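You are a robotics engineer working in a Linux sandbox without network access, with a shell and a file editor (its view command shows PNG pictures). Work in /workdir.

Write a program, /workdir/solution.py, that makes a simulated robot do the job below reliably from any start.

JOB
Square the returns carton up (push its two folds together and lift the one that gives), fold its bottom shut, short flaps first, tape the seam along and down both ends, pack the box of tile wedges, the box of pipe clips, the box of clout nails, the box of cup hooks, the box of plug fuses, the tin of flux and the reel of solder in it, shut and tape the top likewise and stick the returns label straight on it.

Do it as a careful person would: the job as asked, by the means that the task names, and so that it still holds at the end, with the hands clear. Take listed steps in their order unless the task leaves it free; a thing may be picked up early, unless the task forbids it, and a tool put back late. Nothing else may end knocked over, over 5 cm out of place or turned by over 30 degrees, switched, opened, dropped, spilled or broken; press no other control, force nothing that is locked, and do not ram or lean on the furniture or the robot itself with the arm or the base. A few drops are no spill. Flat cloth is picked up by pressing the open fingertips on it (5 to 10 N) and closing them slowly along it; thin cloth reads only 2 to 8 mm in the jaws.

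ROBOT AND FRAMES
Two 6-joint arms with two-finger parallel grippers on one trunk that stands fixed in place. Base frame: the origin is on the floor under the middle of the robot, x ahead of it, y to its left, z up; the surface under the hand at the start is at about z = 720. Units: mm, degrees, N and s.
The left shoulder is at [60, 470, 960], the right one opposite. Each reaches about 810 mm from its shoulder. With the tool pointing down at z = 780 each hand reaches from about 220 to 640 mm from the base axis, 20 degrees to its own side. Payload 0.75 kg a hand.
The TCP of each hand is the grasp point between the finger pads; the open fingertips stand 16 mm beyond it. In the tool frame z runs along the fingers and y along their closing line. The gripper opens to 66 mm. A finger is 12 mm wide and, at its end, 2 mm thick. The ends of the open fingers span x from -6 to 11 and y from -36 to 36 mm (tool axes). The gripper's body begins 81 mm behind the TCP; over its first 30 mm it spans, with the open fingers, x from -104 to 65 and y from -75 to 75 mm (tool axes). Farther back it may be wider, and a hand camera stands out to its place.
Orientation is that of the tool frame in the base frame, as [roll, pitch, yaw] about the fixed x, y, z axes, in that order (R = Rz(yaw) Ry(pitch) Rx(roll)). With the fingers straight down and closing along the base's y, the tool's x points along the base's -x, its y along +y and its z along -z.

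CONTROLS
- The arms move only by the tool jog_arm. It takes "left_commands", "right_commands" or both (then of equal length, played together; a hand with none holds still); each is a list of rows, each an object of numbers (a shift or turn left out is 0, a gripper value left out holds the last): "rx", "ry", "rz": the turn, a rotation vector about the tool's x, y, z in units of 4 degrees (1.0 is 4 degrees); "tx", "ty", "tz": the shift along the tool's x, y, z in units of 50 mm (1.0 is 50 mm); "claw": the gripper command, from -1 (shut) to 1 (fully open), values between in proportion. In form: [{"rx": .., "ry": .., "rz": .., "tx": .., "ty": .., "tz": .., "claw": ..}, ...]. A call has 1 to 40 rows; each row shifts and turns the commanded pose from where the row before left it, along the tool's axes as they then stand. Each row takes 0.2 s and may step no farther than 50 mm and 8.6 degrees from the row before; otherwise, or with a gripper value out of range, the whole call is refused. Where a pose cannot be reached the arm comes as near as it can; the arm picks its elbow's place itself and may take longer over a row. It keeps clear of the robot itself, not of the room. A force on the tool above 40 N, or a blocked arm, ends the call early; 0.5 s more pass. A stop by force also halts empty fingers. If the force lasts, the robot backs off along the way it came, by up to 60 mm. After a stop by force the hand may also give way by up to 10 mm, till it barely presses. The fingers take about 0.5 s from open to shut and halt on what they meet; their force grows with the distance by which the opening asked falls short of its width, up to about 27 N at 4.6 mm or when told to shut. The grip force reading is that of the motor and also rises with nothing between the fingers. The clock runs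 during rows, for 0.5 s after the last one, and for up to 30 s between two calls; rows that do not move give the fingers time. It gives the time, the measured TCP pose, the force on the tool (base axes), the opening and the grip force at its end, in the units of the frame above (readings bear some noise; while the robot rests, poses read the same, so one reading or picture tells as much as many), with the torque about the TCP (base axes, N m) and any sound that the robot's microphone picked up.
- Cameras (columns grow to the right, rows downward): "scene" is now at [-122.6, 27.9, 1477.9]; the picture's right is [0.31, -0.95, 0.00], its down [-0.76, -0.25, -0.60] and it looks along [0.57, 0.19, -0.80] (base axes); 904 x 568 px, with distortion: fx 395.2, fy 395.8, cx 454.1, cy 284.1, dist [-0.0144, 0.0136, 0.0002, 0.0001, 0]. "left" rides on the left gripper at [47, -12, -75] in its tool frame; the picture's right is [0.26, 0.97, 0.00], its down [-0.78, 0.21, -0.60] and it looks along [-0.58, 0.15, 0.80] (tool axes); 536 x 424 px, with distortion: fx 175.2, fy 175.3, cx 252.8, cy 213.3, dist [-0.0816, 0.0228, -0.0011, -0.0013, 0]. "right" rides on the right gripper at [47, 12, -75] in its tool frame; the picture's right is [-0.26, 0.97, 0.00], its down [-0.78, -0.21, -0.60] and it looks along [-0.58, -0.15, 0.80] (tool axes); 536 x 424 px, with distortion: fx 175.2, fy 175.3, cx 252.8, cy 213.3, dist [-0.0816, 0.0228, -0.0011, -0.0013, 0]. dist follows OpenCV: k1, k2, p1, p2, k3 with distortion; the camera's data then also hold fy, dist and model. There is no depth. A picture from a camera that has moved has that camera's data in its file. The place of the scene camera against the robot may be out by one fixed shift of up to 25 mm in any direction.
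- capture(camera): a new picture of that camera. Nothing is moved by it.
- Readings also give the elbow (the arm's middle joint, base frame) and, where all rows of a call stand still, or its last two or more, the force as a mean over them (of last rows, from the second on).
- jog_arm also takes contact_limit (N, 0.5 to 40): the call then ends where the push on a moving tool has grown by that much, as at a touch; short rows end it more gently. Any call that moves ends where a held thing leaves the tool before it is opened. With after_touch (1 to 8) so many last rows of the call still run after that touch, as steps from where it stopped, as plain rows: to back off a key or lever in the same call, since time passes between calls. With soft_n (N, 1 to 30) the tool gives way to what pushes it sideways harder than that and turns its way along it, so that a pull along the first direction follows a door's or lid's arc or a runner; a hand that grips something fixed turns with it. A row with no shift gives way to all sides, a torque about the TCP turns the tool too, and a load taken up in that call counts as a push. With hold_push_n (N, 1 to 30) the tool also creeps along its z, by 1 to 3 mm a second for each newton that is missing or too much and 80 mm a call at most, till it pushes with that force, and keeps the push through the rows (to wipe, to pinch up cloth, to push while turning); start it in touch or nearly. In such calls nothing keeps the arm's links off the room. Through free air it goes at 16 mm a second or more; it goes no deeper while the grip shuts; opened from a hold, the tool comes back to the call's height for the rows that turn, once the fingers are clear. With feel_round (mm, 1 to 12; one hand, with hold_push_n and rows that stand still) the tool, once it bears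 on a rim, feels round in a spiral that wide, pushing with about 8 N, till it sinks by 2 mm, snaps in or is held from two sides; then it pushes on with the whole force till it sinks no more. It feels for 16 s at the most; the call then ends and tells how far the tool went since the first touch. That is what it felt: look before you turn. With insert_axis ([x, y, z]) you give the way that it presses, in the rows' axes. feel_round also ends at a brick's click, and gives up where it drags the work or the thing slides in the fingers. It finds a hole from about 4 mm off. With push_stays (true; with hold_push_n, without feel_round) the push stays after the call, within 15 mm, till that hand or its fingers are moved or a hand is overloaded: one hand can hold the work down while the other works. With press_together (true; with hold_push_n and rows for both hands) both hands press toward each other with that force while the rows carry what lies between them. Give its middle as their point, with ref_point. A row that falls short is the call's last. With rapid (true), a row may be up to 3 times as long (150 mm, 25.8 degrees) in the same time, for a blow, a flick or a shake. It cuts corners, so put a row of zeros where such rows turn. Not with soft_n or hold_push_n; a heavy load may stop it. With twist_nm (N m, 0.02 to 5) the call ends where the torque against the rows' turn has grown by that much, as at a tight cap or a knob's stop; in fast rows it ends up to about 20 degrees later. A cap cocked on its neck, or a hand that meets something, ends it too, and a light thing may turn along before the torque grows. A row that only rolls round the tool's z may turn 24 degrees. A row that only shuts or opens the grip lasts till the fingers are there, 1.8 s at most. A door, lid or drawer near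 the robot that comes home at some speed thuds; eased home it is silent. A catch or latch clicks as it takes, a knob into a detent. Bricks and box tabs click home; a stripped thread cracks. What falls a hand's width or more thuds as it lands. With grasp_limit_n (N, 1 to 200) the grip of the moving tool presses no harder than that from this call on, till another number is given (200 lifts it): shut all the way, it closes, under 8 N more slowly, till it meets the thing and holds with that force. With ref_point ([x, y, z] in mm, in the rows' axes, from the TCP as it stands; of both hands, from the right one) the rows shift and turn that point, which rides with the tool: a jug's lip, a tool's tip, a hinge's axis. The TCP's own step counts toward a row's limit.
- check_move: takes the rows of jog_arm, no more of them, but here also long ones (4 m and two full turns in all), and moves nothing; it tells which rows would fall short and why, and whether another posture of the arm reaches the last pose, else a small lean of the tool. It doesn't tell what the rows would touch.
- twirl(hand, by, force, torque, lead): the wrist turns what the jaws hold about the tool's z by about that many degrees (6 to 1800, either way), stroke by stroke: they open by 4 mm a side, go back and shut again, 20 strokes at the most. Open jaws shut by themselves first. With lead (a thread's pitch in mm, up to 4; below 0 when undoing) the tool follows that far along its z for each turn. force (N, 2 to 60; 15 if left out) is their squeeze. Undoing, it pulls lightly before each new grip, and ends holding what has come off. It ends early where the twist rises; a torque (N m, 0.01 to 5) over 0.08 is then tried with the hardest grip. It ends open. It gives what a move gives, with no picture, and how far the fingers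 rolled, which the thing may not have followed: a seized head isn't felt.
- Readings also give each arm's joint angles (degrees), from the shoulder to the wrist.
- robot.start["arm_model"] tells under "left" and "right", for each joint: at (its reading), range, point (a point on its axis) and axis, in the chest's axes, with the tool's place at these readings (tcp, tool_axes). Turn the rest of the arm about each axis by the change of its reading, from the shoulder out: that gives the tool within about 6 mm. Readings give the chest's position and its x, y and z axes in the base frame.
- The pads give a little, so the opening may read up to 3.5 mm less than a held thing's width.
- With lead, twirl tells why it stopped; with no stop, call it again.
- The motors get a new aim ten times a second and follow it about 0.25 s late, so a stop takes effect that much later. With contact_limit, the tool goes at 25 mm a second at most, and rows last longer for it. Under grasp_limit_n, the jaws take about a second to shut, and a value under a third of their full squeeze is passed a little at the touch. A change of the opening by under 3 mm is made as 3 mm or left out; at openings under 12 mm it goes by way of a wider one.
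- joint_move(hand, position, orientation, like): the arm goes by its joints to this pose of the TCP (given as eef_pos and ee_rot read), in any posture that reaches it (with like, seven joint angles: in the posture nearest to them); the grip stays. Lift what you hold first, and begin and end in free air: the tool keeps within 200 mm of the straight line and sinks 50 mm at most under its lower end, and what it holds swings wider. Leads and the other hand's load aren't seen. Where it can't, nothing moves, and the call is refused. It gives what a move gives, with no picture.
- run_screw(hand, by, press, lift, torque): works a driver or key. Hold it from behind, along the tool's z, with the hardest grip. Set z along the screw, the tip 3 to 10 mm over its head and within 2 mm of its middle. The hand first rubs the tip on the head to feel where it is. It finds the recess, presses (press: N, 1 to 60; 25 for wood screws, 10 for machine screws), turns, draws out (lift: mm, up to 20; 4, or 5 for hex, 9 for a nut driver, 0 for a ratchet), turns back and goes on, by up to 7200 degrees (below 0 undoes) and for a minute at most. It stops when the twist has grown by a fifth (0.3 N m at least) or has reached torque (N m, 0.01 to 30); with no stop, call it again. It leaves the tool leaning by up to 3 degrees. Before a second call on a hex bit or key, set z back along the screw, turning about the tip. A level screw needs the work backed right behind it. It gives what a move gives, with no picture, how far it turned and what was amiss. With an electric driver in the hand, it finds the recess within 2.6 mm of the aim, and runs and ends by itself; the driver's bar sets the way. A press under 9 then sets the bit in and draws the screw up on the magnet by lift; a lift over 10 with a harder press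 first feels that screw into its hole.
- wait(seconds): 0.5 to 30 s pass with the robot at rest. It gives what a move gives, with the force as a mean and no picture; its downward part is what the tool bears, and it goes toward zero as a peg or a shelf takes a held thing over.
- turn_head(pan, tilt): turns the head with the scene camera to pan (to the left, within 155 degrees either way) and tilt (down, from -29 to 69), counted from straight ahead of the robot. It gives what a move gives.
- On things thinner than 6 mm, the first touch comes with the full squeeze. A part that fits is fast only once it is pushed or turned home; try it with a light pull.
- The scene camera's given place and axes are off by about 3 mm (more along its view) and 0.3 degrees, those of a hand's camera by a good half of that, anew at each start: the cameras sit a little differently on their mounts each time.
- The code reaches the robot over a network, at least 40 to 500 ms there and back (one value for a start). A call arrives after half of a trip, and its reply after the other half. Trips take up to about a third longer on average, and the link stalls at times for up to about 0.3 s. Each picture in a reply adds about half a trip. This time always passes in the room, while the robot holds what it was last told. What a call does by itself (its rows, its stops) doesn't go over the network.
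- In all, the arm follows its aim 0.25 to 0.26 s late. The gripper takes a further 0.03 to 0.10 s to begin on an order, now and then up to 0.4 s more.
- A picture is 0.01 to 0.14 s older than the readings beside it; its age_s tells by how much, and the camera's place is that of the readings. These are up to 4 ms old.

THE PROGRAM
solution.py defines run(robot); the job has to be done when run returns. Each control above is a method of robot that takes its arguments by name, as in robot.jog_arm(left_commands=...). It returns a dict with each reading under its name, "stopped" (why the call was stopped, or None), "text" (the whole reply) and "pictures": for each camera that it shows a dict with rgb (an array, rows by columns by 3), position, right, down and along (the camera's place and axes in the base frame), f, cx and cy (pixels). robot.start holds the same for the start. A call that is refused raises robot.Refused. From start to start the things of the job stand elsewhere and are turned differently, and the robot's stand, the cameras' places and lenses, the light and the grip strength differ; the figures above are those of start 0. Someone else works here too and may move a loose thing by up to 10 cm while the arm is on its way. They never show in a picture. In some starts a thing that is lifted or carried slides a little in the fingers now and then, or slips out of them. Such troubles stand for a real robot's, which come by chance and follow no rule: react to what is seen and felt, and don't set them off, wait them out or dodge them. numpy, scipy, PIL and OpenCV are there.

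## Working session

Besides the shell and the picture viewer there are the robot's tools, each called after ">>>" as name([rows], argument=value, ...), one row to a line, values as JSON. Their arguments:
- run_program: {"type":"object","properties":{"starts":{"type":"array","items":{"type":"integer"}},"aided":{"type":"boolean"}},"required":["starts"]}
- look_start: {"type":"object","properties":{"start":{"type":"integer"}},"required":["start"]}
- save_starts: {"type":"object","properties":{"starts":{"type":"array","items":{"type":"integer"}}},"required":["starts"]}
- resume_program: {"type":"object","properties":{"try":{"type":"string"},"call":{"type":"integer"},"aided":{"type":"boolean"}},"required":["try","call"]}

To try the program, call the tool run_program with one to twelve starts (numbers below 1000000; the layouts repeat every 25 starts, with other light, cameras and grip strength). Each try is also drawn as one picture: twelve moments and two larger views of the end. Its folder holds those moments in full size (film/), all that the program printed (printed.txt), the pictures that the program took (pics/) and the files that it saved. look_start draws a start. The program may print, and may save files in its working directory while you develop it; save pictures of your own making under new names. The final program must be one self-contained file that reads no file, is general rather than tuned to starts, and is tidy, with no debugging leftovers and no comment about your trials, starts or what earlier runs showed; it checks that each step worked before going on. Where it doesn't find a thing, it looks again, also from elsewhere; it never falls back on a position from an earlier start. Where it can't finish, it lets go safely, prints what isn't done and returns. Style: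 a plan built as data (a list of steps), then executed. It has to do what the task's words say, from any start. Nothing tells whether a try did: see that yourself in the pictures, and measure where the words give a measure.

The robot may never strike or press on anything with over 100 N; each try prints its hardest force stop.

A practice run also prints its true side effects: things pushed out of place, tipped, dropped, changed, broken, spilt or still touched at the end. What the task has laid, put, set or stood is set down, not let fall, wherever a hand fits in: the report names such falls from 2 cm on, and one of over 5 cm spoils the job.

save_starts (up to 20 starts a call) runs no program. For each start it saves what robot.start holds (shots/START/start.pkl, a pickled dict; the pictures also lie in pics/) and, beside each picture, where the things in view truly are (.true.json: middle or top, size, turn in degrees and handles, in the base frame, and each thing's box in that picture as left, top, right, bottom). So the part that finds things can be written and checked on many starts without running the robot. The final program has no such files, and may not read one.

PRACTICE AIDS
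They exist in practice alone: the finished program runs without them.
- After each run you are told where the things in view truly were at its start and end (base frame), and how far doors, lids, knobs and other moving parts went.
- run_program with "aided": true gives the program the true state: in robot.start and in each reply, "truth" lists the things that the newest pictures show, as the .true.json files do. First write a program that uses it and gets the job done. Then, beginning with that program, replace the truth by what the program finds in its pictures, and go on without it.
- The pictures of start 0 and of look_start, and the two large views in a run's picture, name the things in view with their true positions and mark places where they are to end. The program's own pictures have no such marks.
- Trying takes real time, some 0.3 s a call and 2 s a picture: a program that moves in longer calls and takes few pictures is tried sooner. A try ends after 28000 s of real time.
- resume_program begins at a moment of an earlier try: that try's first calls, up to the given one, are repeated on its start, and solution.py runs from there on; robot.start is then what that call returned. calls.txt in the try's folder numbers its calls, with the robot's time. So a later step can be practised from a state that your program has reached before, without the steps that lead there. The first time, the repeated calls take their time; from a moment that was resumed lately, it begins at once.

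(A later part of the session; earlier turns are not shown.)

```bash
cd /workdir; cat src/a_geom.py src/b_motion.py
```

```text
import itertools
import math
import re
from collections import namedtuple
from contextlib import suppress
from functools import partial

import cv2
import numpy as np
from scipy import ndimage, optimize, sparse
from scipy.spatial import distance

# ---------------------------------------------------------------- geometry

X, Y, Z = np.eye(3)
TABLE = 720.0


class Trouble(Exception):
    """A step did not work out."""


class OutOfReach(Trouble):
    """An arm cannot follow a path."""


def vec(*a):
    return np.array(a, float)


def norm(v):
    return float(np.linalg.norm(v))


def unit(v):
    return np.asarray(v, float) / np.linalg.norm(v)


def cos_sin(deg):
    return math.cos(math.radians(deg)), math.sin(math.radians(deg))


def wrap(deg, period=360):
    return (deg + period / 2) % period - period / 2


def rot_x(deg):
    c, s = cos_sin(deg)
    return np.array([[1, 0, 0], [0, c, -s], [0, s, c]])


def rot_y(deg):
    c, s = cos_sin(deg)
    return np.array([[c, 0, s], [0, 1, 0], [-s, 0, c]])


def rot_z(deg):
    c, s = cos_sin(deg)
    return np.array([[c, -s, 0], [s, c, 0], [0, 0, 1]])


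def from_rotvec(deg):
    return cv2.Rodrigues(np.radians(np.asarray(deg, float)))[0]


def to_rotvec(R):
    v = vec(R[2, 1] - R[1, 2], R[0, 2] - R[2, 0], R[1, 0] - R[0, 1]) / 2
    s, c = norm(v), (np.trace(R) - 1) / 2
    if s < 1e-4:
        return np.degrees(v if c > 0 else cv2.Rodrigues(R)[0].ravel())
    return v * math.degrees(math.atan2(s, c)) / s


def from_euler(e):
    return rot_z(e[2]) @ rot_y(e[1]) @ rot_x(e[0])


def to_euler(R):
    yaw = math.degrees(math.atan2(R[1, 0], R[0, 0]))
    B = rot_z(-yaw) @ R
    return [math.degrees(math.atan2(-B[1, 2], B[1, 1])), math.degrees(math.atan2(-B[2, 0], B[0, 0])), yaw]


def heading(v):
    return math.degrees(math.atan2(v[1], v[0]))


def frame(z, x=None, y=None):
    """Axes with the given z, and x or y as near to the given direction as can be."""
    z = unit(z)
    if y is None:
        y = np.cross(z, x)
    x = unit(np.cross(y, z))
    return np.column_stack([x, np.cross(z, x), z])


class Pose(namedtuple('Pose', 'p R')):
    """A place and its axes, or a stack of them. pose @ pose chains them, pose @ points maps points."""

    def __matmul__(self, other):
        if isinstance(other, Pose):
            return Pose(self.p + (self.R @ other.p[..., None])[..., 0], self.R @ other.R)
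        return self.p + (self.R @ np.asarray(other, float)[..., None])[..., 0]

    def inverse(self):
        return Pose(-self.R.T @ self.p, self.R.T)

    def local(self, points):
        return (np.asarray(points, float) - self.p) @ self.R

    def shifted(self, d):
        return Pose(self.p + d, self.R)

    def ahead(self, mm):
        return Pose(self.p + mm * self.R[..., 2], self.R)

    def toward(self, other, f):
        return Pose(self.p + f * (other.p - self.p), self.R @ from_rotvec(f * to_rotvec(self.R.T @ other.R)))

    def angle_to(self, other):
        return norm(to_rotvec(self.R.T @ other.R))


def stack(poses):
    return Pose(np.array([pose.p for pose in poses]), np.array([pose.R for pose in poses]))


def turned(R):
    return Pose(np.zeros(R.shape[:-1]), R)


def slid(x, y, yaw):
    return Pose(vec(x, y, 0), rot_z(yaw))


def on_table(x, y, yaw):
    return Pose(vec(x, y, TABLE), rot_z(yaw))


def yaw_of(pose):
    return heading(pose.R[:, 0])


def family(*ranges):
    """Every way of taking one value from each range, as rows."""
    return np.array(list(itertools.product(*ranges)), float)


WORLD = turned(np.eye(3))
DOWN = frame(-Z, y=Y)
TIP = 16.0


def tips_at(point, R):
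    """The tool pose that puts the middle of the fingertips at a point."""
    return Pose(np.asarray(point, float) - TIP * R[..., 2], R)


# ---------------------------------------------------------------- kinematics

SIDES = ('left', 'right')
SIGN = {'left': 1, 'right': -1}
SHOULDER = {side: vec(60, 470 * SIGN[side], 960) for side in SIDES}
UPPER, UPPER_BEND, FORE, HAND = math.hypot(300, 60), math.degrees(math.atan2(60, 300)), 300.0, 199.7
LIMITS = np.array([[-175, 175], [-104, 70], [2, 178], [-175, 175], [-105, 126], [-175, 175]], float)
Links = namedtuple('Links', 'tool elbow wrist axes')


def links(side, q):
    s = -SIGN[side]
    waist = rot_z(s * q[0])
    elbow = SHOULDER[side] + waist @ rot_y(q[1] + UPPER_BEND)[:, 2] * UPPER
    fore = waist @ rot_y(q[1] + q[2])
    wrist = elbow + fore[:, 2] * FORE
    rolled = fore @ rot_z(s * q[3])
    R = rolled @ rot_y(q[4]) @ rot_z(s * q[5])
    axes = np.array([s * Z, waist[:, 1], waist[:, 1], s * fore[:, 2], rolled[:, 1], s * R[:, 2]])
    return Links(Pose(wrist + R[:, 2] * HAND, R), elbow, wrist, axes)


def jacobian(side, q):
    """Shift (mm) and turn (rad) of the tool per radian of each joint."""
    k = links(side, q)
    origins = np.array([SHOULDER[side], SHOULDER[side], k.elbow, k.wrist, k.wrist, k.wrist])
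    return np.vstack([np.cross(k.axes, k.tool.p - origins).T, k.axes.T])


def postures(side, pose):
    """Joint angles for a pose, or a stack, with the elbow up: one set for each way of bending the wrist; NaN if none."""
    s = -SIGN[side]
    x, y, z = (pose.p - pose.R[..., 2] * HAND - SHOULDER[side]).T
    d = np.sqrt(x * x + y * y + z * z)
    d = np.where((d > 60) & (d < UPPER + FORE - 0.5), d, np.nan)
    yaw, lean = np.arctan2(y, x), np.arctan2(np.hypot(x, y), z)
    shoulder = lean - np.arccos((UPPER ** 2 + d * d - FORE ** 2) / (2 * UPPER * d)) - math.radians(UPPER_BEND)
    pitch = lean + np.arccos((FORE ** 2 + d * d - UPPER ** 2) / (2 * FORE * d))
    cy, sy, cp, sp = np.cos(yaw), np.sin(yaw), np.cos(pitch), np.sin(pitch)
    fore = np.array([[cy * cp, -sy, cy * sp], [sy * cp, cy, sy * sp], [-sp, 0 * sp, cp]]).T
    W = fore @ pose.R
    bend = np.arccos(np.clip(W[..., 2, 2], -1, 1))
    return np.degrees([np.array([s * yaw, shoulder, pitch - shoulder, s * np.arctan2(f * W[..., 1, 2], f * W[..., 0, 2]),
                                 f * bend, s * np.arctan2(f * W[..., 2, 1], -f * W[..., 2, 0])]).T for f in (1, -1)])


def margin(q):
    """Degrees to the nearest joint limit."""
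    return np.nan_to_num(np.minimum(q - LIMITS[:, 0], LIMITS[:, 1] - q).min(-1), nan=-1)

# ---------------------------------------------------------------- moving the arms

STIFFNESS = vec(75, 265, 227, 80, 150, 12)
# How far each joint rests from its aim: by its load, by friction and by friction under load; and the doubt in that.
LAG = np.array([[0, 0.08, 0.04, 0.3, 0.15, 0], [0.12, 0.2, 0.1, 0.25, 0.2, 0.2], [0, 0.07, 0.09, 0, 0, 0]]).T
LAG_DOUBT = np.array([[0.01, 0.08, 0.06, 0.6, 0.5, 0.01], [0.08] * 6, [0.01, 0.03, 0.03, 0.01, 0.01, 0.01]]).T
OPEN, SHUT = 66.0, 0.0
NO_PUSH = np.zeros(3)
Way = namedtuple('Way', 'pose opening push', defaults=(None, NO_PUSH))
Knot = namedtuple('Knot', 'q opening push', defaults=(None, NO_PUSH))
Load = namedtuple('Load', 'balls weight centre point up')
NO_LOAD = Load(np.zeros((0, 4)), 0.0, np.zeros(3), TIP * Z, None)


def gravity_torques(side, q):
    k = links(side, q)
    fore = unit(k.wrist - k.elbow)
    masses = [(0.8, (SHOULDER[side] + k.elbow) / 2, 2), (0.45, k.elbow + 120 * fore, 3),
              (0.35, k.wrist - 40 * fore, 4), (0.8, k.wrist + 85 * k.tool.R[:, 2], 6)]
    origins = [SHOULDER[side], SHOULDER[side], k.elbow, k.wrist, k.wrist, k.wrist]
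    out = np.zeros(6)
    for mass, at, joints in masses:
        for i in range(joints):
            arm, axis = at - origins[i], k.axes[i]
            out[i] += 9.81e-3 * mass * (arm[0] * axis[1] - arm[1] * axis[0])
    return out


def lag_terms(side, q, drag):
    weight = gravity_torques(side, q)
    return np.column_stack([weight, -drag, -drag * np.abs(weight)])


def across(orders):
    """Joint aims of the arms (row, arm, joint), changed so that a wrist passes its straight posture in one pure step.

    Returns them without the first, and the row that each stems from."""
    orders[..., 4] = np.copysign(np.maximum(np.abs(orders[..., 4]), 2), orders[..., 4])
    out, stems = [], []
    for i, (a, b) in enumerate(zip(orders, orders[1:])):
        passing = a[:, 4] * b[:, 4] < 0
        for end in (a, b) if passing.any() else ():
            out.append((a + b) / 2)
            out[-1][passing, 4] = np.copysign(2, end[passing, 4])
        out.append(b)
        stems += [i] * (len(out) - len(stems))
    return np.array(out), stems


class Arm:
    """One arm: turns true tool poses into commands and readings into true poses."""

    def __init__(self, side):
        self.side = side
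        self.zero, self.base, self.mount = np.zeros(6), np.zeros(3), np.zeros(6)
        self.sent = self.order = self.aim = self.q = None
        self.lag, self.rests, self.exact = LAG.copy(), [], False
        self.load, self.borne, self.held, self.trail = NO_LOAD, 0.0, None, []
        self.drag, self.push, self.opening = np.zeros(6), np.zeros(3), OPEN

    def read(self, reply):
        side = self.side
        self.q = np.delete(reply[side + '_joint angles'], 2)
        self.raw = Pose(vec(*reply[side + '_eef_pos']), from_euler(reply[side + '_ee_rot']))
        self.force = vec(*reply[side + '_contact_force'])
        self.width = reply[side + '_gripper_width']

    def restart(self):
        """Takes the measured pose for the commanded one, as the robot does after a stop."""
        self.sent, self.order, self.aim, self.exact = self.raw, self.q, self.q, False
        self.drag, self.push = np.zeros(6), np.zeros(3)

    def true_pose(self, q):
        return links(self.side, q + self.zero).tool.shifted(self.base)

    @property
    def pose(self):
        return self.true_pose(self.q)

    @property
    def goal(self):
        return self.true_pose(self.aim)

    def options(self, pose):
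        return postures(self.side, pose.shifted(-self.base)) - self.zero

    def solve(self, pose, near):
        q = min(self.options(pose), key=lambda a: np.abs(a - near).sum())
        if margin(q) < 1:
            raise OutOfReach(f'the {self.side} hand cannot reach {pose.p.round()}')
        return q

    def learn(self):
        """Refits the joints' lag to where the arm has come to rest in free air."""
        if self.borne or abs(self.q[4]) < 12 or self.q[2] < 35 or np.abs(self.q - self.order).max() > 4:
            return
        self.rests.append((lag_terms(self.side, self.q, self.drag), self.q - self.order))
        terms, errors = map(np.array, zip(*self.rests))
        for i in range(6):
            prior = (0.3 / LAG_DOUBT[i]) ** 2
            self.lag[i] = np.linalg.solve(terms[:, i].T @ terms[:, i] + np.diag(prior),
                                          terms[:, i].T @ errors[:, i] + prior * LAG[i])

    def head_for(self, knot):
        """The joint aims that make the soft joints stand at a knot while the tool bears its load and pushes."""
        self.drag = np.clip(self.drag + (knot.q - self.aim) / 0.4, -1, 1)
        self.aim, self.push = knot.q, knot.push
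        self.borne += np.clip(self.load.weight - self.borne, -1.5, 1.5)
        R, lift = links(self.side, self.aim).tool.R, self.borne * Z
        torque = np.cross(R @ self.load.point, self.push) + np.cross(R @ self.load.centre, lift)
        give = np.degrees(jacobian(self.side, self.aim).T @ np.append(self.push + lift, torque) / 1000 / STIFFNESS)
        order = self.aim + give - (self.lag * lag_terms(self.side, self.aim, self.drag)).sum(1)
        order[2] = max(order[2], UPPER_BEND + 6)
        return np.clip(order, LIMITS[:, 0] + 0.5, LIMITS[:, 1] - 0.5)

    def row(self, order, opening):
        """The row for jog_arm that leads on to the given joint aims."""
        delta = self.sent.inverse() @ links(self.side, order).tool
        turn = to_rotvec(delta.R)
        part = min(1, 49.5 / (norm(delta.p) + 1e-9), 8.55 / (norm(turn) + 1e-9))
        shift, turn = part * delta.p, part * turn
        self.sent, self.order = self.sent @ Pose(shift, from_rotvec(turn)), order
        row = dict(zip(('tx', 'ty', 'tz', 'rx', 'ry', 'rz'), [*(shift / 50).tolist(), *(turn / 4).tolist()]))
        if opening is not None:
            row['claw'], self.opening = claw(opening), opening
        return row


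def slack(knots):
    """Knots that leave the jaws as they are and do not push."""
    return [Knot(knot.q) for knot in knots]


def moved(side, knots, shift):
    """Knots with the tool shifted a little."""
    def move(q):
        slopes = jacobian(side, q) * np.repeat((1, 200), 3)[:, None]
        return q + np.degrees(np.linalg.solve(slopes.T @ slopes + 100 * np.eye(6), shift @ slopes[:3]))

    return [knot._replace(q=move(knot.q)) for knot in knots]


def claw(opening):
    return float(2 * opening / OPEN - 1)


class Rig:
    """The robot with both arms."""

    def __init__(self, robot):
        self.robot = robot
        self.arms = {side: Arm(side) for side in SIDES}
        self.left, self.right = self.arms['left'], self.arms['right']
        self.head_shift, self.head_mount, self.whites, self.heard = np.zeros(3), np.zeros(6), {}, ''
        for arm in self.arms.values():
            arm.read(robot.start)
            arm.restart()

    def call(self, control, **arguments):
        reply = getattr(self.robot, control)(**arguments)
        if 'left_eef_pos' in reply:
            for arm in self.arms.values():
                arm.read(reply)
        self.heard += reply.get('heard') or ''
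        return reply

    def move(self, step=30, turn=6, **ways):
        """Takes one or both hands straight to a pose or Way each."""
        ways = {side: way if isinstance(way, Way) else Way(way) for side, way in ways.items()}
        count = max(max(norm(way.pose.p - self.arms[side].goal.p) / 25, way.pose.angle_to(self.arms[side].goal) / 8, 1)
                    for side, way in ways.items())
        knots = {}
        for side, way in ways.items():
            arm = self.arms[side]
            knots[side] = [Knot(arm.aim)]
            for f in np.linspace(0, 1, math.ceil(count) + 1)[1:]:
                q = arm.solve(arm.goal.toward(way.pose, f), knots[side][-1].q)
                knots[side].append(Knot(q, way.opening, arm.push + f * (way.push - arm.push)))
        self.follow(step, turn, **{side: run[1:] for side, run in knots.items()})

    def follow(self, step=30, turn=6, **knots):
        """Takes one or both arms through Knots, side by side, at most step mm and turn degrees in a row."""
        rows = {side: [] for side in knots}
        last = {side: Knot(self.arms[side].aim, None, self.arms[side].push) for side in knots}
        for pair in zip(*knots.values()):
            target = dict(zip(knots, pair))
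            count = max(self.rows_needed(side, last[side], knot, step, turn) for side, knot in target.items())
            for side, (q, opening, push) in target.items():
                rows[side] += [Knot(last[side].q + f * (q - last[side].q), opening,
                                    last[side].push + f * (push - last[side].push)) for f in np.arange(1, count + 1) / count]
            last = target
        self.play(rows)

    @staticmethod
    def rows_needed(side, a, b, step, turn):
        poses = [links(side, q).tool for q in np.linspace(a.q, b.q, 5)]
        pace = max(max(norm(u.p - v.p) / step, u.angle_to(v) / turn) for u, v in zip(poses, poses[1:]))
        return math.ceil(max(4 * pace, np.abs(b.q - a.q).max() / 8, norm(b.push - a.push) / 5, 1) - 0.05)

    def play(self, knots, tries=3):
        """Sends one row for each knot. An arm that sticks at its straight wrist goes on from there."""
        arms = [self.arms[side] for side in knots]
        for arm in arms:
            arm.trail += [knot.q for knot in knots[arm.side]]
        orders = [[arm.order] + [arm.head_for(knot) for knot in knots[arm.side]] for arm in arms]
        orders, stems = across(np.array(orders).swapaxes(0, 1))
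        for start in range(0, len(orders), 40):
            rows = list(zip(orders, stems))[start:start + 40]
            reply = self.call('jog_arm', **{arm.side + '_commands': [arm.row(order[i], knots[arm.side][stem].opening)
                                                                    for order, stem in rows] for i, arm in enumerate(arms)})
            short = [text for key, text in reply.items() if 'out of reach' in key]
            if not reply['stopped'] and not short:
                continue
            for arm in arms:
                arm.restart()
            if reply['stopped'] or tries == 1 or all(abs(arm.q[4]) > 5 for arm in arms):
                raise Trouble(reply['stopped'] or 'an arm fell short at ' + short[0])
            stem = rows[int(re.search(r'\d+', short[0]).group()) - 1][1]
            return self.play({side: run[stem:] for side, run in knots.items()}, tries - 1)

    def pin(self, side):
        """Tells the robot an arm's present aim outright, so that it is known exactly again."""
        arm = self.arms[side]
        pose = links(side, arm.order).tool
        self.call('joint_move', hand=side, position=pose.p.tolist(), orientation=to_euler(pose.R),
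                  like=np.insert(arm.order, 2, 0).tolist())
        arm.sent, arm.exact = pose, True

    def grip(self, **openings):
        """Sets the jaws' openings while the hands stay as they are."""
        self.call('jog_arm', **{side + '_commands': [{'claw': claw(opening)}] for side, opening in openings.items()})
        for side, opening in openings.items():
            self.arms[side].opening = opening
```

```bash
cd /workdir; cat src/c_sight.py src/d_space.py
```

```text
# ---------------------------------------------------------------- pictures

class View:
    """A picture with its camera. The pose follows the rig's present calibration."""

    def __init__(self, rig, camera, picture):
        self.rig, self.camera, self.rgb = rig, camera, np.asarray(picture['rgb'])
        self.matrix = np.array([[picture['f'], 0, picture['cx']], [0, picture.get('fy', picture['f']), picture['cy']],
                                [0, 0, 1]])
        self.dist = np.array(picture.get('dist', np.zeros(5)), float)
        self.joints = {side: arm.q for side, arm in rig.arms.items()}
        self.hands = {side: (arm.width, arm.load) for side, arm in rig.arms.items()}
        self.free = None
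        self.given = Pose(vec(*picture['position']), frame(picture['along'], x=picture['right']))
        if camera in SIDES:
            self.given = rig.arms[camera].raw.inverse() @ self.given
        self.place()

    def place(self):
        if self.camera in SIDES:
            arm = self.rig.arms[self.camera]
            self.pose = arm.true_pose(self.joints[self.camera]) @ self.given @ nudge(arm.mount)
        else:
            self.pose = (self.given @ nudge(self.rig.head_mount)).shifted(self.rig.head_shift)
        return self.pose

    @property
    def white(self):
        return self.rig.whites[self.camera]

    @property
    def arms(self):
        return {side: arm_balls(side, self.rig.arms[side].true_pose(q), q, *self.hands[side]) for side, q in self.joints.items()}

    def project(self, points):
        """Pixels of points; far outside the picture for those that the lens does not take in."""
        local = self.pose.local(points)
        depth = np.maximum(local[..., 2], 1e-3)
        x, y = local[..., 0] / depth, local[..., 1] / depth
        k1, k2, p1, p2, k3 = self.dist
        r = np.minimum(x * x + y * y, 30)
        g = 1 + r * (k1 + r * (k2 + r * k3))
        u = self.matrix[0, 0] * (x * g + 2 * p1 * x * y + p2 * (r + 2 * x * x)) + self.matrix[0, 2]
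        v = self.matrix[1, 1] * (y * g + p1 * (r + 2 * y * y) + 2 * p2 * x * y) + self.matrix[1, 2]
        return np.where((r < 6)[..., None], np.stack([u, v], -1), -999.0)

    def rays(self, pixels):
        flat = np.asarray(pixels, float).reshape(-1, 1, 2)
        n = cv2.undistortPointsIter(flat, self.matrix, self.dist, None, None, (3, 30, 1e-6)).reshape(-1, 2)
        d = np.column_stack([n, np.ones(len(n))]) @ self.pose.R.T
        return (d / np.linalg.norm(d, axis=1)[:, None]).reshape(np.shape(pixels)[:-1] + (3,))

    def on_level(self, pixels, z):
        d = self.rays(pixels)
        return self.pose.p + d * ((z - self.pose.p[2]) / d[..., 2])[..., None]


def nudge(six):
    return Pose(six[:3], from_rotvec(six[3:]))


def sample(image, pixels, how=cv2.INTER_LINEAR):
    """Values of an image at pixels of any layout; 0 outside it."""
    shape = pixels.shape[:-1]
    flat = pixels.reshape(-1, 2).astype(np.float32)
    count = len(flat)
    flat = np.pad(flat, ((0, -count % 1024), (0, 0))).reshape(-1, 1024, 2)
    values = cv2.remap(image, flat[..., 0], flat[..., 1], how)
    return values.reshape(-1, *image.shape[2:])[:count].reshape(shape + image.shape[2:])


def grid(origin, across, down):
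    """Points of a plane as a picture: across and down are the offsets of its columns and rows."""
    return origin + across[None] + down[:, None]


# ---------------------------------------------------------------- self-calibration

def upright_features(view, usable):
    """SIFT features of the picture redrawn on level and upright planes: world directions and descriptors."""
    grey = (255 * (cv2.cvtColor(view.rgb, cv2.COLOR_RGB2GRAY) / 255) ** 0.7).astype(np.uint8)
    span = np.linspace(-1.15, 1.15, 560)[:, None]
    planes = [grid(vec(0, 0, 745), np.arange(560, -720, -0.9)[:, None] * Y, np.arange(820, 150, -0.9)[:, None] * X),
              grid(vec(780, 0, 860), -span * 400 * Y, -span * 400 * Z)]
    planes += [grid(view.pose.p + 1000 * d, span * 1000 * np.cross(d, Z), -span * 1000 * Z) for d in (X, Y, -Y, -X)]
    sift, found = cv2.SIFT_create(contrastThreshold=0.012), {}
    for i, plane in enumerate(planes):
        pixels = view.project(plane)
        mask = cv2.erode(sample(usable, pixels, cv2.INTER_NEAREST), np.ones((7, 7), np.uint8))
        if mask.mean() < 0.03:
            continue
        x, y, w, h = cv2.boundingRect(mask)
        box = np.s_[y:y + h, x:x + w]
        image = sample(grey, pixels[box], cv2.INTER_CUBIC)
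        keys = {k.pt: k for k in sift.detect(image, mask[box]) if 2.5 < k.size < 30}
        keys = sorted(keys.values(), key=lambda k: -k.response)[:700]
        if len(keys) < 5:
            continue
        for key in keys:
            key.angle = 0
        keys, marks = sift.compute(image, keys)
        at = np.array([k.pt for k in keys])
        toward = plane[y, x] + at[:, :1] * (plane[0, 1] - plane[0, 0]) + at[:, 1:] * (plane[1, 0] - plane[0, 0])
        toward = view.pose.local(toward)
        found[i] = toward / np.linalg.norm(toward, axis=1)[:, None], np.sqrt(marks / marks.sum(1)[:, None])
    return found


def match_features(first, second):
    """Pairs of directions, each in its camera's axes, that show the same spot."""
    pairs = [np.zeros((0, 2, 3))]
    for plane in first.keys() & second.keys():
        (a, marks_a), (b, marks_b) = first[plane], second[plane]
        apart = np.sqrt(np.maximum(2 - 2 * marks_a @ marks_b.T, 0))
        best, nearest = apart.argmin(1), np.partition(apart, 1, axis=1)
        good = (nearest[:, 0] < np.minimum(0.8 * nearest[:, 1], 0.45)) & (apart.argmin(0)[best] == np.arange(len(a)))
        pairs.append(np.stack([a[good], b[best[good]]], 1))
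    return np.concatenate(pairs)


def free_of_fingers(views):
    """Where a hand camera's pictures are not always dark."""
    light = np.percentile([v.rgb.max(2) for v in views], 85, axis=0)
    return 1 - cv2.dilate((light < 0.72 * np.percentile(light, 60)).astype(np.uint8), np.ones((9, 9), np.uint8))


def find_matches(views):
    usable = {side: free_of_fingers([v for v in views if v.camera == side]) for side in SIDES}
    features = [upright_features(v, usable.get(v.camera, np.ones(v.rgb.shape[:2], np.uint8))) for v in views]
    pairs = [(i, j, match_features(features[i], features[j])) for i, j in itertools.combinations(range(len(views)), 2)
             if views[i].camera in SIDES or views[j].camera in SIDES]
    return [pair for pair in pairs if len(pair[2]) >= 8]


ARM_DOUBT = [1, 0.5, 0.5, 3, 3, 3] + [1.5] * 3 + [1.2] * 3 + [0.15] * 3
HEAD_DOUBT = [15] * 3 + [2.5] * 3 + [0.25] * 3


def calibrate(rig, views, matches):
    """Finds the joints' zero errors and the cameras' places that make all matched rays meet.

    Returns the number of matches that fit."""
    doubt = vec(*ARM_DOUBT, *ARM_DOUBT, *HEAD_DOUBT)
    first, second = (np.concatenate([[m[k]] * len(m[2]) for m in matches]) for k in (0, 1))
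    pairs = np.concatenate([m[2] for m in matches])
    columns = np.hstack([first[:, None] * 6 + np.arange(6), second[:, None] * 6 + np.arange(6)]).ravel()

    def poses(x):
        for arm, part in zip(rig.arms.values(), (x[:15], x[15:30])):
            arm.zero, arm.base, arm.mount = part[:6], part[6:9], part[9:]
        rig.head_shift, rig.head_mount = x[30:33], x[33:]
        return [view.place() for view in views]

    x = np.zeros(len(doubt))
    for scale in np.radians([4, 3, 2, 1.5, 1, 0.7, 0.5, 0.4, 0.3, 0.25, 0.2, 0.2, 0.15, 0.15, 0.15, 0.15]):
        now = poses(x)
        slopes = np.array([np.concatenate([[*(b.p - a.p), *np.radians(to_rotvec(b.R @ a.R.T))]
                                           for a, b in zip(now, poses(x + 0.05 * e))]) for e in np.eye(len(x))]).T / 0.05
        places, axes = np.array([p.p for p in now]), np.array([p.R for p in now])
        a, b = np.einsum('nij,nj->ni', axes[first], pairs[:, 0]), np.einsum('nij,nj->ni', axes[second], pairs[:, 1])
        line = places[second] - places[first]
        la, lb, ab = np.cross(line, a), np.cross(line, b), np.cross(a, b)
        size = np.sqrt((la ** 2).sum(1) + (lb ** 2).sum(1))[:, None]
        error = (ab * line).sum(1) / size[:, 0]
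        by_line = (ab - (np.cross(a, la) + np.cross(b, lb)) * error[:, None] / size) / size
        rows = np.hstack([-by_line, -np.cross(a, lb) / size, by_line, np.cross(b, la) / size])
        rows = sparse.csr_matrix((rows.ravel(), columns, np.arange(0, rows.size + 1, 12)),
                                 shape=(len(error), 6 * len(views))) @ slopes
        weight = 0.3 / (scale * (1 + (error / scale) ** 2)) ** 2
        x = x - np.linalg.solve(rows.T @ (rows * weight[:, None]) + np.diag(doubt ** -2),
                                rows.T @ (weight * error) + x / doubt ** 2)
    poses(x)
    return int((np.abs(error) < math.radians(0.3)).sum())


# ---------------------------------------------------------------- keeping clear

Block = namedtuple('Block', 'pose half')


def block(pose, low, high):
    """The box between two corners that are given in a pose's axes."""
    low, high = vec(*low), vec(*high)
    return Block(Pose(pose @ ((low + high) / 2), pose.R), np.abs(high - low) / 2)


def balls_on(low, high, radius=5, gap=13):
    """Balls (x, y, z, radius) that line the faces of a box."""
    ticks = [np.linspace(a + radius, b - radius, max(2, math.ceil((b - a - 2 * radius) / gap) + 1))
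             for a, b in zip(low, high)]
    return np.array([[*p, radius] for p in itertools.product(*ticks) if any(c in (t[0], t[-1]) for c, t in zip(p, ticks))])


def finger_balls():
    balls = []
    for z in (14.5, 10, 4, -3, -11, -20, -30, -42, -55, -68):
        back = min(TIP - z, 61)
        inner, outer, wide = 0.087 * back, 2 + 0.41 * back, np.interp(back, (0, 61), (8.5, 30))
        radius = min((outer - inner) / 2, 6)
        across = np.linspace(radius - wide, wide - radius, math.ceil(2 * (wide - radius) / (4 + radius)) + 1)
        balls += [[x + 2.5, y, z, radius] for x in across for y in {round(inner + radius, 1), round(outer - radius, 1)}]
    return np.array(balls)


FINGER = finger_balls()
PALM = np.vstack([balls_on((-30, -75, -104), (25, 75, -79), 7, 16), balls_on((-104, -25, -140), (-30, 25, -92), 8, 18),
                  balls_on((30, -28, -98), (65, 28, -72), 7, 16), [[0, 0, z, 36] for z in (-130, -160, -200)]])
TOP, SLAB = block(WORLD, (100, -1000, 0), (1200, 1000, TABLE)), block(WORLD, (-300, -700, 770), (175, 700, 830))
FURNITURE = [TOP, SLAB]


LIMB_RADII = vec(36, 36, 36, 36, 36, 38, 45, 52, 40, 30, 30, 30)
Balls = namedtuple('Balls', 'centres radii')


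def arm_balls(side, tool, q, opening, load):
    """Balls that cover an arm, or a stack of them: first the fingers and what they hold, then the hand and links."""
    finger = FINGER + (0, opening / 2, 0, 0)
    hand = np.vstack([finger, finger * (1, -1, 1, 1), load.balls, PALM])
    yaw, lean = np.radians(-SIGN[side] * q[..., 0]), np.radians(q[..., 1] + UPPER_BEND)
    upper = UPPER * np.array([np.cos(yaw) * np.sin(lean), np.sin(yaw) * np.sin(lean), np.cos(lean)]).T[..., None, :]
    elbow, wrist, f = SHOULDER[side] + upper, tool.ahead(-HAND).p[..., None, :], np.linspace(0, 1, 8)[:, None]
    centres = [tool.p[..., None, :] + hand[:, :3] @ tool.R.swapaxes(-1, -2), wrist + f * (elbow - wrist),
               elbow - f[1:5] * upper]
    return Balls(np.concatenate(centres, -2).astype(np.float32), np.append(hand[:, 3], LIMB_RADII).astype(np.float32))


def gap_to_blocks(balls, blocks):
    gap = np.full(balls.centres.shape[:-2], 100.0)
    points = balls.centres.reshape(-1, 3)
    low, high = points.min(0) - 80, points.max(0) + 80
    for pose, half in blocks:
        extent = np.abs(pose.R) @ half
        if np.all(pose.p + extent > low) and np.all(pose.p - extent < high):
            beyond = np.abs(np.float32(pose.R.T) @ points.T - np.float32(pose.p @ pose.R)[:, None]) - np.float32(half)[:, None]
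            apart = np.sqrt((np.maximum(beyond, 0) ** 2).sum(0)) + np.minimum(beyond.max(0), 0)
            gap = np.minimum(gap, (apart.reshape(balls.centres.shape[:-1]) - balls.radii).min(-1))
    return gap


def joined(*rooms):
    return Balls(*map(np.concatenate, zip(*rooms)))


def coarse(balls):
    """An arm's balls with only every third one of the hand."""
    some = np.r_[0:len(balls.radii) - 15:3, -15:0]
    return Balls(balls.centres[..., some, :], balls.radii[some])


def gap_between(balls, others):
    centres, radii = coarse(balls)
    apart = (distance.cdist(centres.reshape(-1, 3), others.centres) - others.radii).min(1)
    return (apart.reshape(centres.shape[:-1]) - radii).min(-1)


def other(side):
    return SIDES[1 - SIDES.index(side)]


def route(side, start, goal, room):
    """Joint angles to pass on a way from start to goal. room(q) tells the arm's clearance."""
    ends = min(room(start), 25) - 1, min(room(goal), 25) - 1

    def length(a, b):
        return norm((a - b) * (6, 5, 4, 2, 2, 1))

    def clear(a, b):
        fractions = np.linspace(0, 1, 2 + int(length(a, b) / 14))
        path = (a + f * (b - a) for f in sorted(fractions, key=lambda v: (v * 7.3) % 1))
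        return all(room(q) >= min(25, ends[0] + length(q, start) / 8, ends[1] + length(q, goal) / 8) for q in path)

    if clear(start, goal):
        return [goal]
    random = np.random.default_rng(0)
    f = random.uniform(-0.1, 1.1, (900, 1)) + random.normal(0, 0.2, (900, 6))
    vias = start + f * (goal - start) + random.normal((0, -12, -8, 0, 0, 0), (20, 18, 18, 15, 25, 10), (900, 6))
    vias = sorted((q for q in vias if margin(q) > 6 and q[2] > 25), key=lambda q: length(start, q) + length(q, goal))
    out, back = [], []
    for via in vias:
        if room(via) < 30 or links(side, via).tool.p[0] < 120:
            continue
        reached, leads_on = clear(start, via), clear(via, goal)
        if reached and leads_on:
            return [via, goal]
        for pair in [(via, b) for b in back[:6]] * reached + [(a, via) for a in out[:6]] * leads_on:
            if clear(*pair):
                return [*pair, goal]
        out += [via] * reached
        back += [via] * leads_on
    raise OutOfReach(f'the {side} hand finds no free way')


def strain(q):
    """How near joint angles come to their limits, to a straight elbow and to a straight wrist."""
    spare, elbow = margin(q), np.nan_to_num(q[..., 2]) - UPPER_BEND
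    cost = np.maximum(0, 1 - spare / 12) + 2 * np.maximum(0, 1 - elbow / 40) ** 2
    cost += 0.5 * np.maximum(0, 1 - np.abs(np.nan_to_num(q[..., 4])) / 15)
    return np.where((spare < 2.5) | (elbow < 14), np.inf, cost)


Station = namedtuple('Station', 'poses opening push avoid touch cost', defaults=(NO_PUSH, (), (), 0.0))
Path = namedtuple('Path', 'side knots picks cost room')


def picked(stations, picks):
    return [s._replace(poses=Pose(s.poses.p[picks], s.poses.R[picks]), cost=0.0) for s in stations]


class Pilot(Rig):
    """The robot, with a sense of the room that its arms need."""

    def balls(self, side, q=None, opening=None, load=None):
        arm = self.arms[side]
        q = arm.aim if q is None else q
        return arm_balls(side, arm.true_pose(q), q, arm.opening if opening is None else opening, load or arm.load)

    def swept(self, side, knots=(Knot(None),), load=None):
        """The room that an arm takes as it stands, or at all of some knots."""
        return joined(*(coarse(self.balls(side, knot.q, knot.opening, load)) for knot in knots))

    def room_at(self, side, station, picks, q, load, partner):
        balls = arm_balls(side, Pose(station.poses.p[picks], station.poses.R[picks]), q, station.opening, load)
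        body = Balls(balls.centres[:, -len(PALM) - len(LIMB_RADII):], balls.radii[-len(PALM) - len(LIMB_RADII):])
        gaps = [gap_to_blocks(balls, [*station.avoid, SLAB]), gap_to_blocks(body, [*station.touch, TOP])]
        return np.min(gaps if partner is None else [*gaps, gap_between(balls, partner) - 15], 0)

    def costs(self, side, stations, want, turn, stay, load, partners):
        """Dynamic programming over the stations' poses and both wrist postures."""
        arm, total, before, trail = self.arms[side], None, None, []
        for station, partner in zip(stations, partners):
            count = len(station.poses.p)
            q, axes = arm.options(station.poses).reshape(-1, 6), np.tile(station.poses.R.reshape(-1, 9), (2, 1))
            own = (strain(q).reshape(2, -1) + station.cost).ravel()
            live = np.flatnonzero(own < np.inf)
            if total is None:
                apart = np.abs(q[live] - arm.aim)
                reach, came = 0.02 * apart.sum(1) + np.where(stay & (apart.max(1) > 40), np.inf, 0), live
            else:
                was, was_q, was_axes = before
                barred = distance.cdist(q[live], was_q, 'chebyshev') > 40
                if turn is None:
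                    barred |= live[:, None] % count != was % count
                else:
                    barred |= axes[live] @ was_axes.T < 1 + 2 * cos_sin(turn)[0]
                step = np.where(barred, np.inf, total + 0.04 * distance.cdist(q[live], was_q))
                reach, came = step.min(1), step.argmin(1)
            keep = reach < np.inf
            if not keep.any():
                raise OutOfReach(f'the {side} hand cannot reach {station.poses.p[0].round()}')
            live, reach, came = live[keep], reach[keep], came[keep]
            picks, back = np.unique(live % count, return_inverse=True)
            room = self.room_at(side, station, picks, q[picks], load, partner)[back]
            keep = room > 0
            if not keep.any():
                raise OutOfReach(f'the {side} hand finds no room at {station.poses.p[0].round()}')
            live, room = live[keep], room[keep]
            total = reach[keep] + own[live] + 4 * np.maximum(0, 1 - room / want) ** 2
            before = live, q[live], axes[live]
            trail.append((live % count, q[live], came[keep], room))
        return total, trail

    def plan(self, side, stations, want=12, turn=None, stay=False, load=None, beside=None):
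        """The best path that takes one pose from each station.

        The whole arm keeps clear of a station's blocks to avoid, and all but the fingers and their load of those to
        touch, if it can by want mm. From station to station the tool turns by turn degrees at most; without turn it
        takes the same pick at all of them. With stay the path begins near the present joint angles. The other arm
        takes the room that beside lists, station by station (None for none), or else stands as it does."""
        partners = beside or [self.swept(other(side))]
        partners = partners + partners[-1:] * len(stations)
        total, trail = self.costs(side, stations, want, turn, stay, load or self.arms[side].load, partners)
        at, knots, picks, room = total.argmin(), [], [], math.inf
        for station, (pick, q, came, gap) in zip(stations[::-1], trail[::-1]):
            knots.insert(0, Knot(q[at], station.opening, station.push))
            picks.insert(0, pick[at])
            room, at = min(room, gap[at]), came[at]
        return Path(side, knots, picks, total.min() / len(stations), room)

    def rate(self, side, stations, want=12, beside=None):
        """For each pick, the cost of the path that takes it at all stations; infinite where there is none."""
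        rates = np.full(len(stations[0].poses.p), np.inf)
        try:
            total, trail = self.costs(side, stations, want, None, False, NO_LOAD, [beside] * len(stations))
        except OutOfReach:
            return rates
        np.minimum.at(rates, trail[-1][0], total / len(stations))
        return rates

    def plan_both(self, left, right, **how):
        """Paths that both hands pass side by side, station by station."""
        stations = {'left': left, 'right': right}
        for side in SIDES:
            first = self.plan(side, stations[side], beside=[None], **how)
            taken = [self.swept(side, [knot]) for knot in first.knots]
            try:
                second = self.plan(other(side), stations[other(side)], beside=taken, **how)
            except OutOfReach:
                if side == SIDES[-1]:
                    raise
                continue
            return sorted((first, second), key=lambda path: path.side)

    def travel(self, side, goal, blocks):
        """Takes an arm through free air to the given joint angles."""
        arm, partner = self.arms[side], self.swept(other(side))
        if np.abs(goal - arm.aim).max() < 0.1:
            return

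        def room(q):
            balls = self.balls(side, q)
            if arm.load.up is not None and (arm.true_pose(q).R @ arm.load.up)[2] < -0.25:
                return -1
            return min(gap_to_blocks(balls, [*blocks, *FURNITURE]), gap_between(balls, partner) - 15)

        step, turn = (25, 4) if arm.load.weight else (40, 7)
        self.follow(step, turn, **{side: [Knot(q) for q in route(side, arm.aim, goal, room)]})
        arm.trail = [goal]
        arm.learn()

    def approach(self, path, blocks):
        """Brings a hand to the beginning of its path."""
        side, (q, opening, _) = path.side, path.knots[0]
        self.travel(side, q, blocks)
        if opening != self.arms[side].opening:
            self.grip(**{side: opening})

    def tread(self, paths, first, end, step, turn=6):
        """Takes hands along a part of their paths, side by side."""
        self.follow(step, turn, **{path.side: path.knots[first:end] for path in paths})

    def retreat(self, *paths):
        """Takes hands back along their paths without pushing."""
        self.follow(14, **{path.side: slack(path.knots[::-1]) for path in paths})
```

```bash
cd /workdir; cat src/e_carton.py src/f_looks.py src/g_eyes.py
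```

```text
# ---------------------------------------------------------------- the carton

HALF_LENGTH, HALF_WIDTH, BOARD, FLAP = 122.0, 87.0, 4.0, 86.0
BOTTOM_UP, UPRIGHT = 189.0, 105.0
NEAR, FAR, LEFT, RIGHT = 0, 180, -90, 90
SHORT, LONG = (NEAR, FAR), (LEFT, RIGHT)
HALF_TUBE = 137.0


class Tube:
    """The carton lying open-ended on a long wall. Its pose lies under that wall's middle, with x away from the robot.

    The short walls rise by an angle from the right: 0 is flat and 90 square."""

    def __init__(self, pose, angle):
        self.pose, self.angle = pose, angle

    def hull(self):
        c, s = cos_sin(self.angle)
        return block(self.pose, (-HALF_TUBE, -122 - 170 * max(c, 0), 0), (HALF_TUBE, 122 - 170 * min(c, 0), 10 + 168 * s))


class Carton:
    """The standing carton. Its pose lies on the table under its middle, with x along the seam and toward the robot.

    An upper flap is named by the heading of its wall in those axes. Its fold is 0 upright and 90 shut."""

    def __init__(self, pose, top):
        self.pose, self.top = pose, top
        self.folds = dict.fromkeys(SHORT + LONG, 0.0)

    def hinge(self, flap):
        """Axes in the middle of a flap's crease: x outward, z up."""
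        out, height = (HALF_LENGTH, self.top - 6) if flap in SHORT else (HALF_WIDTH, self.top - 2)
        return self.pose @ Pose(rot_z(flap) @ vec(out, 0, height), rot_z(flap))

    def flap(self, flap, fold):
        """Axes of a folded flap: x out of its outer face, z from the crease to its edge."""
        return self.hinge(flap) @ turned(rot_y(-fold))

    def flap_block(self, flap, fold=None):
        half = HALF_WIDTH - 4 if flap in SHORT else HALF_LENGTH - 1
        return block(self.flap(flap, self.folds[flap] if fold is None else fold), (-2, -half, 0), (2, half, FLAP))

    def walls(self):
        return [block(self.hinge(flap), (-2, -half, -self.top), (2, half, 0))
                for flaps, half in ((SHORT, HALF_WIDTH), (LONG, HALF_LENGTH)) for flap in flaps]

    def blocks(self, but=()):
        return self.walls() + [self.flap_block(flap) for flap in self.folds if flap not in but]

    def body(self, above=0):
        return block(self.pose, (-HALF_LENGTH - 2, -HALF_WIDTH - 2, 0), (HALF_LENGTH + 2, HALF_WIDTH + 2, self.top + above))

    def hull(self):
        return self.body(max(FLAP * max(cos_sin(fold)[0], 0) for fold in self.folds.values()))


# ---------------------------------------------------------------- what things look like

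# A paint is a hue (log red and log blue over green), and ranges of its strength and of its log brightness,
# all against the colour of the table.
Paint = namedtuple('Paint', 'red blue weakest strongest darkest lightest')
PAINTS = {
    'table': Paint(0, 0, 0, 0, -0.45, 0.1), 'dark': Paint(0, 0.05, 0, 1, -3, -0.65),
    'card': Paint(0.2, -0.29, 0.7, 2.6, -2.4, 0.1), 'tape': Paint(0.4, -0.62, 0.3, 1.3, -1.8, 0.3),
    'yellow': Paint(0.18, -1, 0.5, 1.4, -1.6, 0), 'blue': Paint(-0.54, 0.52, 0.45, 1.6, -1.9, 0),
    'orange': Paint(0.62, -0.55, 0.6, 1.5, -1.7, 0), 'green': Paint(-0.6, -0.2, 0.4, 1.6, -1.9, 0),
    'purple': Paint(0.23, 0.55, 0.45, 1.5, -2, 0), 'red': Paint(1, -0.03, 0.3, 1.4, -1.8, 0.2)}
Part = namedtuple('Part', 'paint points facing', defaults=(None,))


def drum(x, y, radius, zs):
    return np.array([[x + radius * c, y + radius * s, z] for c, s in map(cos_sin, range(0, 360, 20)) for z in zs])


def corners(box):
    return box.pose @ (family((-1, 1), (-1, 1), (-1, 1)) * box.half)


def plate(length, width, z):
    return family((-length / 2, length / 2), (-width / 2, width / 2), (z,))


def box_parts(size, paint):
    """A small box: coloured ends, printed sides and a white top with a dark band along it."""
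    length, width, top = size
    ends = (-length / 2, length / 2)
    return [Part(paint, family(ends, (-width / 2, width / 2), (0, top))),
            *(Part('dim', family(ends, (s * width / 2,), (0, top)), s * Y) for s in (1, -1)),
            Part(None, plate(length, width, top), Z), Part('pale', plate(length - 4, width - 4, top), Z),
            Part(None, plate(length, 0.52 * width, top), Z), Part('dim', plate(length, 0.4 * width, top), Z)]


def tin_parts(size, paint):
    radius, top = size[0] / 2, size[2]
    return [Part(paint, drum(0, 0, radius, (0, top - 6))), Part(None, drum(0, 0, radius, (top - 6, top))),
            Part(paint, plate(33, 17, top), Z)]


def reel_parts(size, paint):
    radius, top = size[0] / 2, size[2]
    return [Part('table', drum(0, 0, radius + 14, (0,))), Part(None, drum(0, 0, radius + 8, (0,))),
            Part(paint, drum(0, 0, radius, (0, 2))), Part(None, drum(0, 0, radius - 3, (2, top - 2))),
            Part(paint, drum(0, 0, radius, (top - 2, top))), Part('pale', plate(38, 14, top), Z)]


# The gun lies on its side; its axes start on the table under the handle, with x toward the nose.
GUN_LIFT = 29.0
GUN_PARTS = [Part('red', family((-58, 68), (-11, 11), (14, 44))), Part('dark', drum(235, -34, 12, (4, 54))),
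             Part('tape', drum(131, 25, 54, (4, 54))), Part('red', drum(131, 25, 37, (55,)), Z)]
# The label's axes start under its middle, with x toward the feeder that it stands out from.
LABEL_LIFT = 75.0
LABEL_PARTS = [Part('dark', family((-25, 83), (-59, 59), (0, LABEL_LIFT - 1))), Part('pale', plate(114, 76, LABEL_LIFT), Z),
               Part(None, plate(100, 64, LABEL_LIFT), Z)]


def tube_parts(angle):
    """The carton lying open-ended on its front wall, with its side walls raised by an angle toward -y."""
    c, s = cos_sin(angle)
    ring = np.array([(120, 2), (-120, 2), (-120 - 170 * c - 2 * s, 6 + 170 * s), (120 - 170 * c + 2 * s, 6 + 170 * s)])
    return [Part('card', np.array([(x, y, z + dz) for x in (-reach, reach) for y, z in (ring[i - 1], ring[i]) for dz in (-2, 2)]))
            for i, reach in enumerate((133, 137, 133, 137))]


def carton_parts(top, folds):
    carton = Carton(WORLD, top)
    parts = [Part('card', family((-HALF_LENGTH, HALF_LENGTH), (-HALF_WIDTH, HALF_WIDTH), (0, top - 2)))]
    for flap, fold in folds.items():
        half = HALF_WIDTH - 2 if flap in SHORT else HALF_LENGTH - 1
        parts.append(Part('card', carton.flap(flap, min(fold, 90)) @ family((0,), (-half, half), (0, FLAP - 2))))
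    return parts


# ---------------------------------------------------------------- finding things

TABLE_GRID = grid(vec(300, -420, TABLE), np.arange(0, 750, 8)[:, None] * Y, np.arange(0, 380, 8)[:, None] * X)


def table_colour(views):
    colours = np.concatenate([sample(view.rgb, view.project(TABLE_GRID)).reshape(-1, 3) for view in views]).astype(float)
    grey = colours[colours.max(1) < 1.4 * colours.min(1)]
    return np.median(grey[grey[:, 1] > 0.55 * np.percentile(grey[:, 1], 90)], 0)


def unhidden(view):
    """Which pixels of a picture show neither the arms nor the robot's slab."""
    height, width = view.rgb.shape[:2]
    ground = view.on_level(np.mgrid[2:width:4, 2:height:4].T, SLAB.pose.p[2] + SLAB.half[2])
    free = (ground[..., 0] > SLAB.pose.p[0] + SLAB.half[0] + 4) | (view.pose.p[0] > 175)
    free = cv2.resize(free.astype(np.uint8), (width, height), interpolation=cv2.INTER_NEAREST)
    for side, (centres, radii) in view.arms.items():
        local = view.pose.local(centres)
        sizes = view.matrix[0, 0] * (radii + 4) * np.linalg.norm(local, axis=1) / np.maximum(local[:, 2], 1) ** 2
        some = slice(2 * len(FINGER) if side == view.camera else None)
        for pixel, size in zip(view.project(centres)[some], sizes[some]):
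            if pixel[0] > -999 and size < 200:
                cv2.circle(free, pixel.round().astype(int).tolist(), round(size), 0, -1)
    if view.camera in SIDES:
        free[int(0.8 * height):] = 0
    return free


class Samples:
    """The colours that a picture shows at some points."""

    def __init__(self, view, points):
        if view.free is None:
            view.free = unhidden(view)
        pixels = view.project(points)
        self.seen = sample(view.free, pixels, cv2.INTER_NEAREST).astype(np.float32)
        red, green, blue = np.moveaxis(np.log((sample(view.rgb, pixels) + np.float32(4)) / np.float32(view.white + 4)), -1, 0)
        self.red, self.blue, self.light = red - green, blue - green, (red + green + blue) / 3

    def likeness(self, name):
        paint = PAINTS[name]
        strength = (self.red * paint.red + self.blue * paint.blue) / (paint.red ** 2 + paint.blue ** 2 + 1e-9)
        strength = np.clip(strength, paint.weakest, paint.strongest)
        spread = 0.07 + 0.15 * np.hypot(self.red, self.blue) + 0.04 * np.maximum(-self.light, 0)
        off = np.hypot(self.red - strength * paint.red, self.blue - strength * paint.blue) / spread
        shade = (self.light - np.clip(self.light, paint.darkest, paint.lightest)) / 0.2
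        return np.exp(-off ** 2 - shade ** 2)

    def evidence(self, name):
        """From 1 where the paint shows to -1 where something else does; 0 where nothing can be told."""
        if name is None:
            return 0 * self.seen
        if name in ('pale', 'dim'):
            shade = np.clip((-0.2 - self.light) / 0.45, -1, 1)
            return self.seen * (shade if name == 'dim' else -shade)
        return self.seen * (2 * self.likeness(name) - 1)


class Patch:
    """A picture redrawn as seen straight toward a spot, to hold drawings of a thing against."""

    def __init__(self, view, centre, radius, size):
        self.pose = Pose(view.pose.p, frame(centre - view.pose.p, x=view.pose.R[:, 0] + 0.01))
        span = min(radius / norm(centre - view.pose.p), 1.4)
        ticks = np.linspace(-span, span, size)[:, None] * 100
        self.samples = Samples(view, grid(self.pose @ (100 * Z), ticks * self.pose.R[:, 0], ticks * self.pose.R[:, 1]))
        self.size, self.scale = size, (size - 1) / 2 / span
        self.names, self.maps = [None], self.samples.evidence(None).reshape(1, -1)

    def draw(self, parts, pose):
        canvas, eye = np.zeros((self.size, self.size), np.uint8), pose.local(self.pose.p)
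        local = (self.pose.inverse() @ pose) @ np.concatenate([part.points for part in parts])
        pixels = (16 * (self.scale * local[:, :2] / np.maximum(local[:, 2:], 10) + (self.size - 1) / 2)).astype(np.int32)
        for paint, points, facing in parts:
            outline, pixels = pixels[:len(points)], pixels[len(points):]
            if paint not in self.names:
                self.names.append(paint)
                self.maps = np.vstack([self.maps, self.samples.evidence(paint).ravel()])
            if facing is None or (eye - points[0]) @ facing > 0:
                cv2.fillConvexPoly(canvas, cv2.convexHull(outline), self.names.index(paint), shift=4)
        return canvas.ravel()

    def judge(self, parts, pose):
        """The evidence for a drawing, and how many of its pixels are in view, paint by paint."""
        canvas = self.draw(parts, pose)
        inside = np.flatnonzero(canvas)
        paints = canvas[inside]
        return np.array([np.bincount(paints, weights, len(self.names))[1:]
                         for weights in (self.maps[paints, inside], self.samples.seen.ravel()[inside], None)])


Fit = namedtuple('Fit', 'pose shape quality seen')


def fit(parts_of, views, pose, shape=(), slack=12, size=150):
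    """The pose in a given one's level, and the shape numbers, at which a thing's drawing suits the pictures best."""
    points = pose @ np.concatenate([part.points for part in parts_of(*shape)])
    centre = (points.min(0) + points.max(0)) / 2
    radius = np.linalg.norm(points - centre, axis=1).max()
    patches = [Patch(view, centre, 1.1 * radius + 2 * slack, size) for view in views]

    def judge(x):
        return sum(patch.judge(parts_of(*x[3:]), pose @ slid(*x[:3])) for patch in patches)

    x = vec(0, 0, 0, *shape)
    for step in (slack, slack / 3):
        simplex = x + step * np.vstack([0 * x, np.diag([1, 1, 60 / radius] + [0.5] * len(shape))])
        x = optimize.minimize(lambda v: -judge(v)[0].sum(), x, method='Nelder-Mead',
                              options={'initial_simplex': simplex, 'xatol': 0.25, 'fatol': 1e9}).x
    evidence, seen, total = judge(x)
    quality = (evidence / (seen + 0.01 * seen.sum() + 1)).min()
    return Fit(pose @ slid(*x[:3]), tuple(x[3:]), quality, seen.sum() / (total.sum() + 1))


def top_view(parts):
    """Spots of a thing as seen from above, and of the table round it: paint, x, y and height."""
    tops = [(part, cv2.convexHull(part.points[:, :2].astype(np.float32))) for part in parts
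            if part.facing is None or part.facing[2] > 0]
    points = np.concatenate([part.points for part in parts])[:, :2]
    low, high = points.min(0), points.max(0)
    pitch = math.sqrt(np.prod(high - low) / 70)
    spots = []
    for x, y in itertools.product(*(np.linspace(a - 1.5 * pitch, b + 1.5 * pitch, round((b - a) / pitch) + 4)
                                    for a, b in zip(low, high))):
        depths = [cv2.pointPolygonTest(hull, (x, y), True) for _, hull in tops]
        over = [part for (part, _), depth in zip(tops, depths) if depth >= 0]
        if over and over[-1].paint:
            spots.append((over[-1].paint, x, y, over[-1].points[:, 2].max()))
        elif not over and -2 * pitch < max(depths) < -0.9 * pitch:
            spots.append(('table', x, y, 0))
    return spots


def search(parts, views, low, high, yaws, count):
    """The poses between two corners of the table at which a thing's top fits the pictures best."""
    spots, cell = top_view(parts), 4
    border = math.ceil(max(math.hypot(x, y) for _, x, y, _ in spots) / cell)
    rows, columns = (math.ceil((b - a) / cell) for a, b in zip(low, high))
    plane = grid(vec(*low, TABLE), cell * np.arange(-border, columns + border)[:, None] * Y,
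                 cell * np.arange(-border, rows + border)[:, None] * X)
    maps = {}
    for height in {spot[3] for spot in spots}:
        samples = [Samples(view, plane + height * Z) for view in views]
        for paint in {spot[0] for spot in spots if spot[3] == height}:
            mean = sum(s.evidence(paint) for s in samples) / (0.5 + sum(s.seen for s in samples))
            maps[paint, height] = cv2.blur(mean, (2, 2)) * (0.25 if paint == 'table' else 1)
    scores = np.zeros((len(yaws), rows, columns), np.float32)
    for score, yaw in zip(scores, yaws):
        for paint, x, y, height in spots:
            i, j = border + np.round(rot_z(yaw)[:2, :2] @ (x, y) / cell).astype(int)
            score += maps[paint, height][i:i + rows, j:j + columns]
    best = scores.max(0)
    peaks = sorted(np.argwhere(best == ndimage.maximum_filter(best, 13)).tolist(), key=lambda at: -best[at[0], at[1]])
    return [on_table(low[0] + cell * i, low[1] + cell * j, yaws[scores[:, i, j].argmax()]) for i, j in peaks[:count]]


def best_views(views, point, count):
    """The pictures that show a point most closely."""
    def detail(view):
        around = point + family((-25, 25), (-25, 25), (0,))
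        steep = -unit(point - view.pose.p)[2]
        return Samples(view, around).seen.mean() ** 2 * steep * view.matrix[0, 0] / norm(point - view.pose.p)

    return sorted(views, key=detail)[-count:]
```

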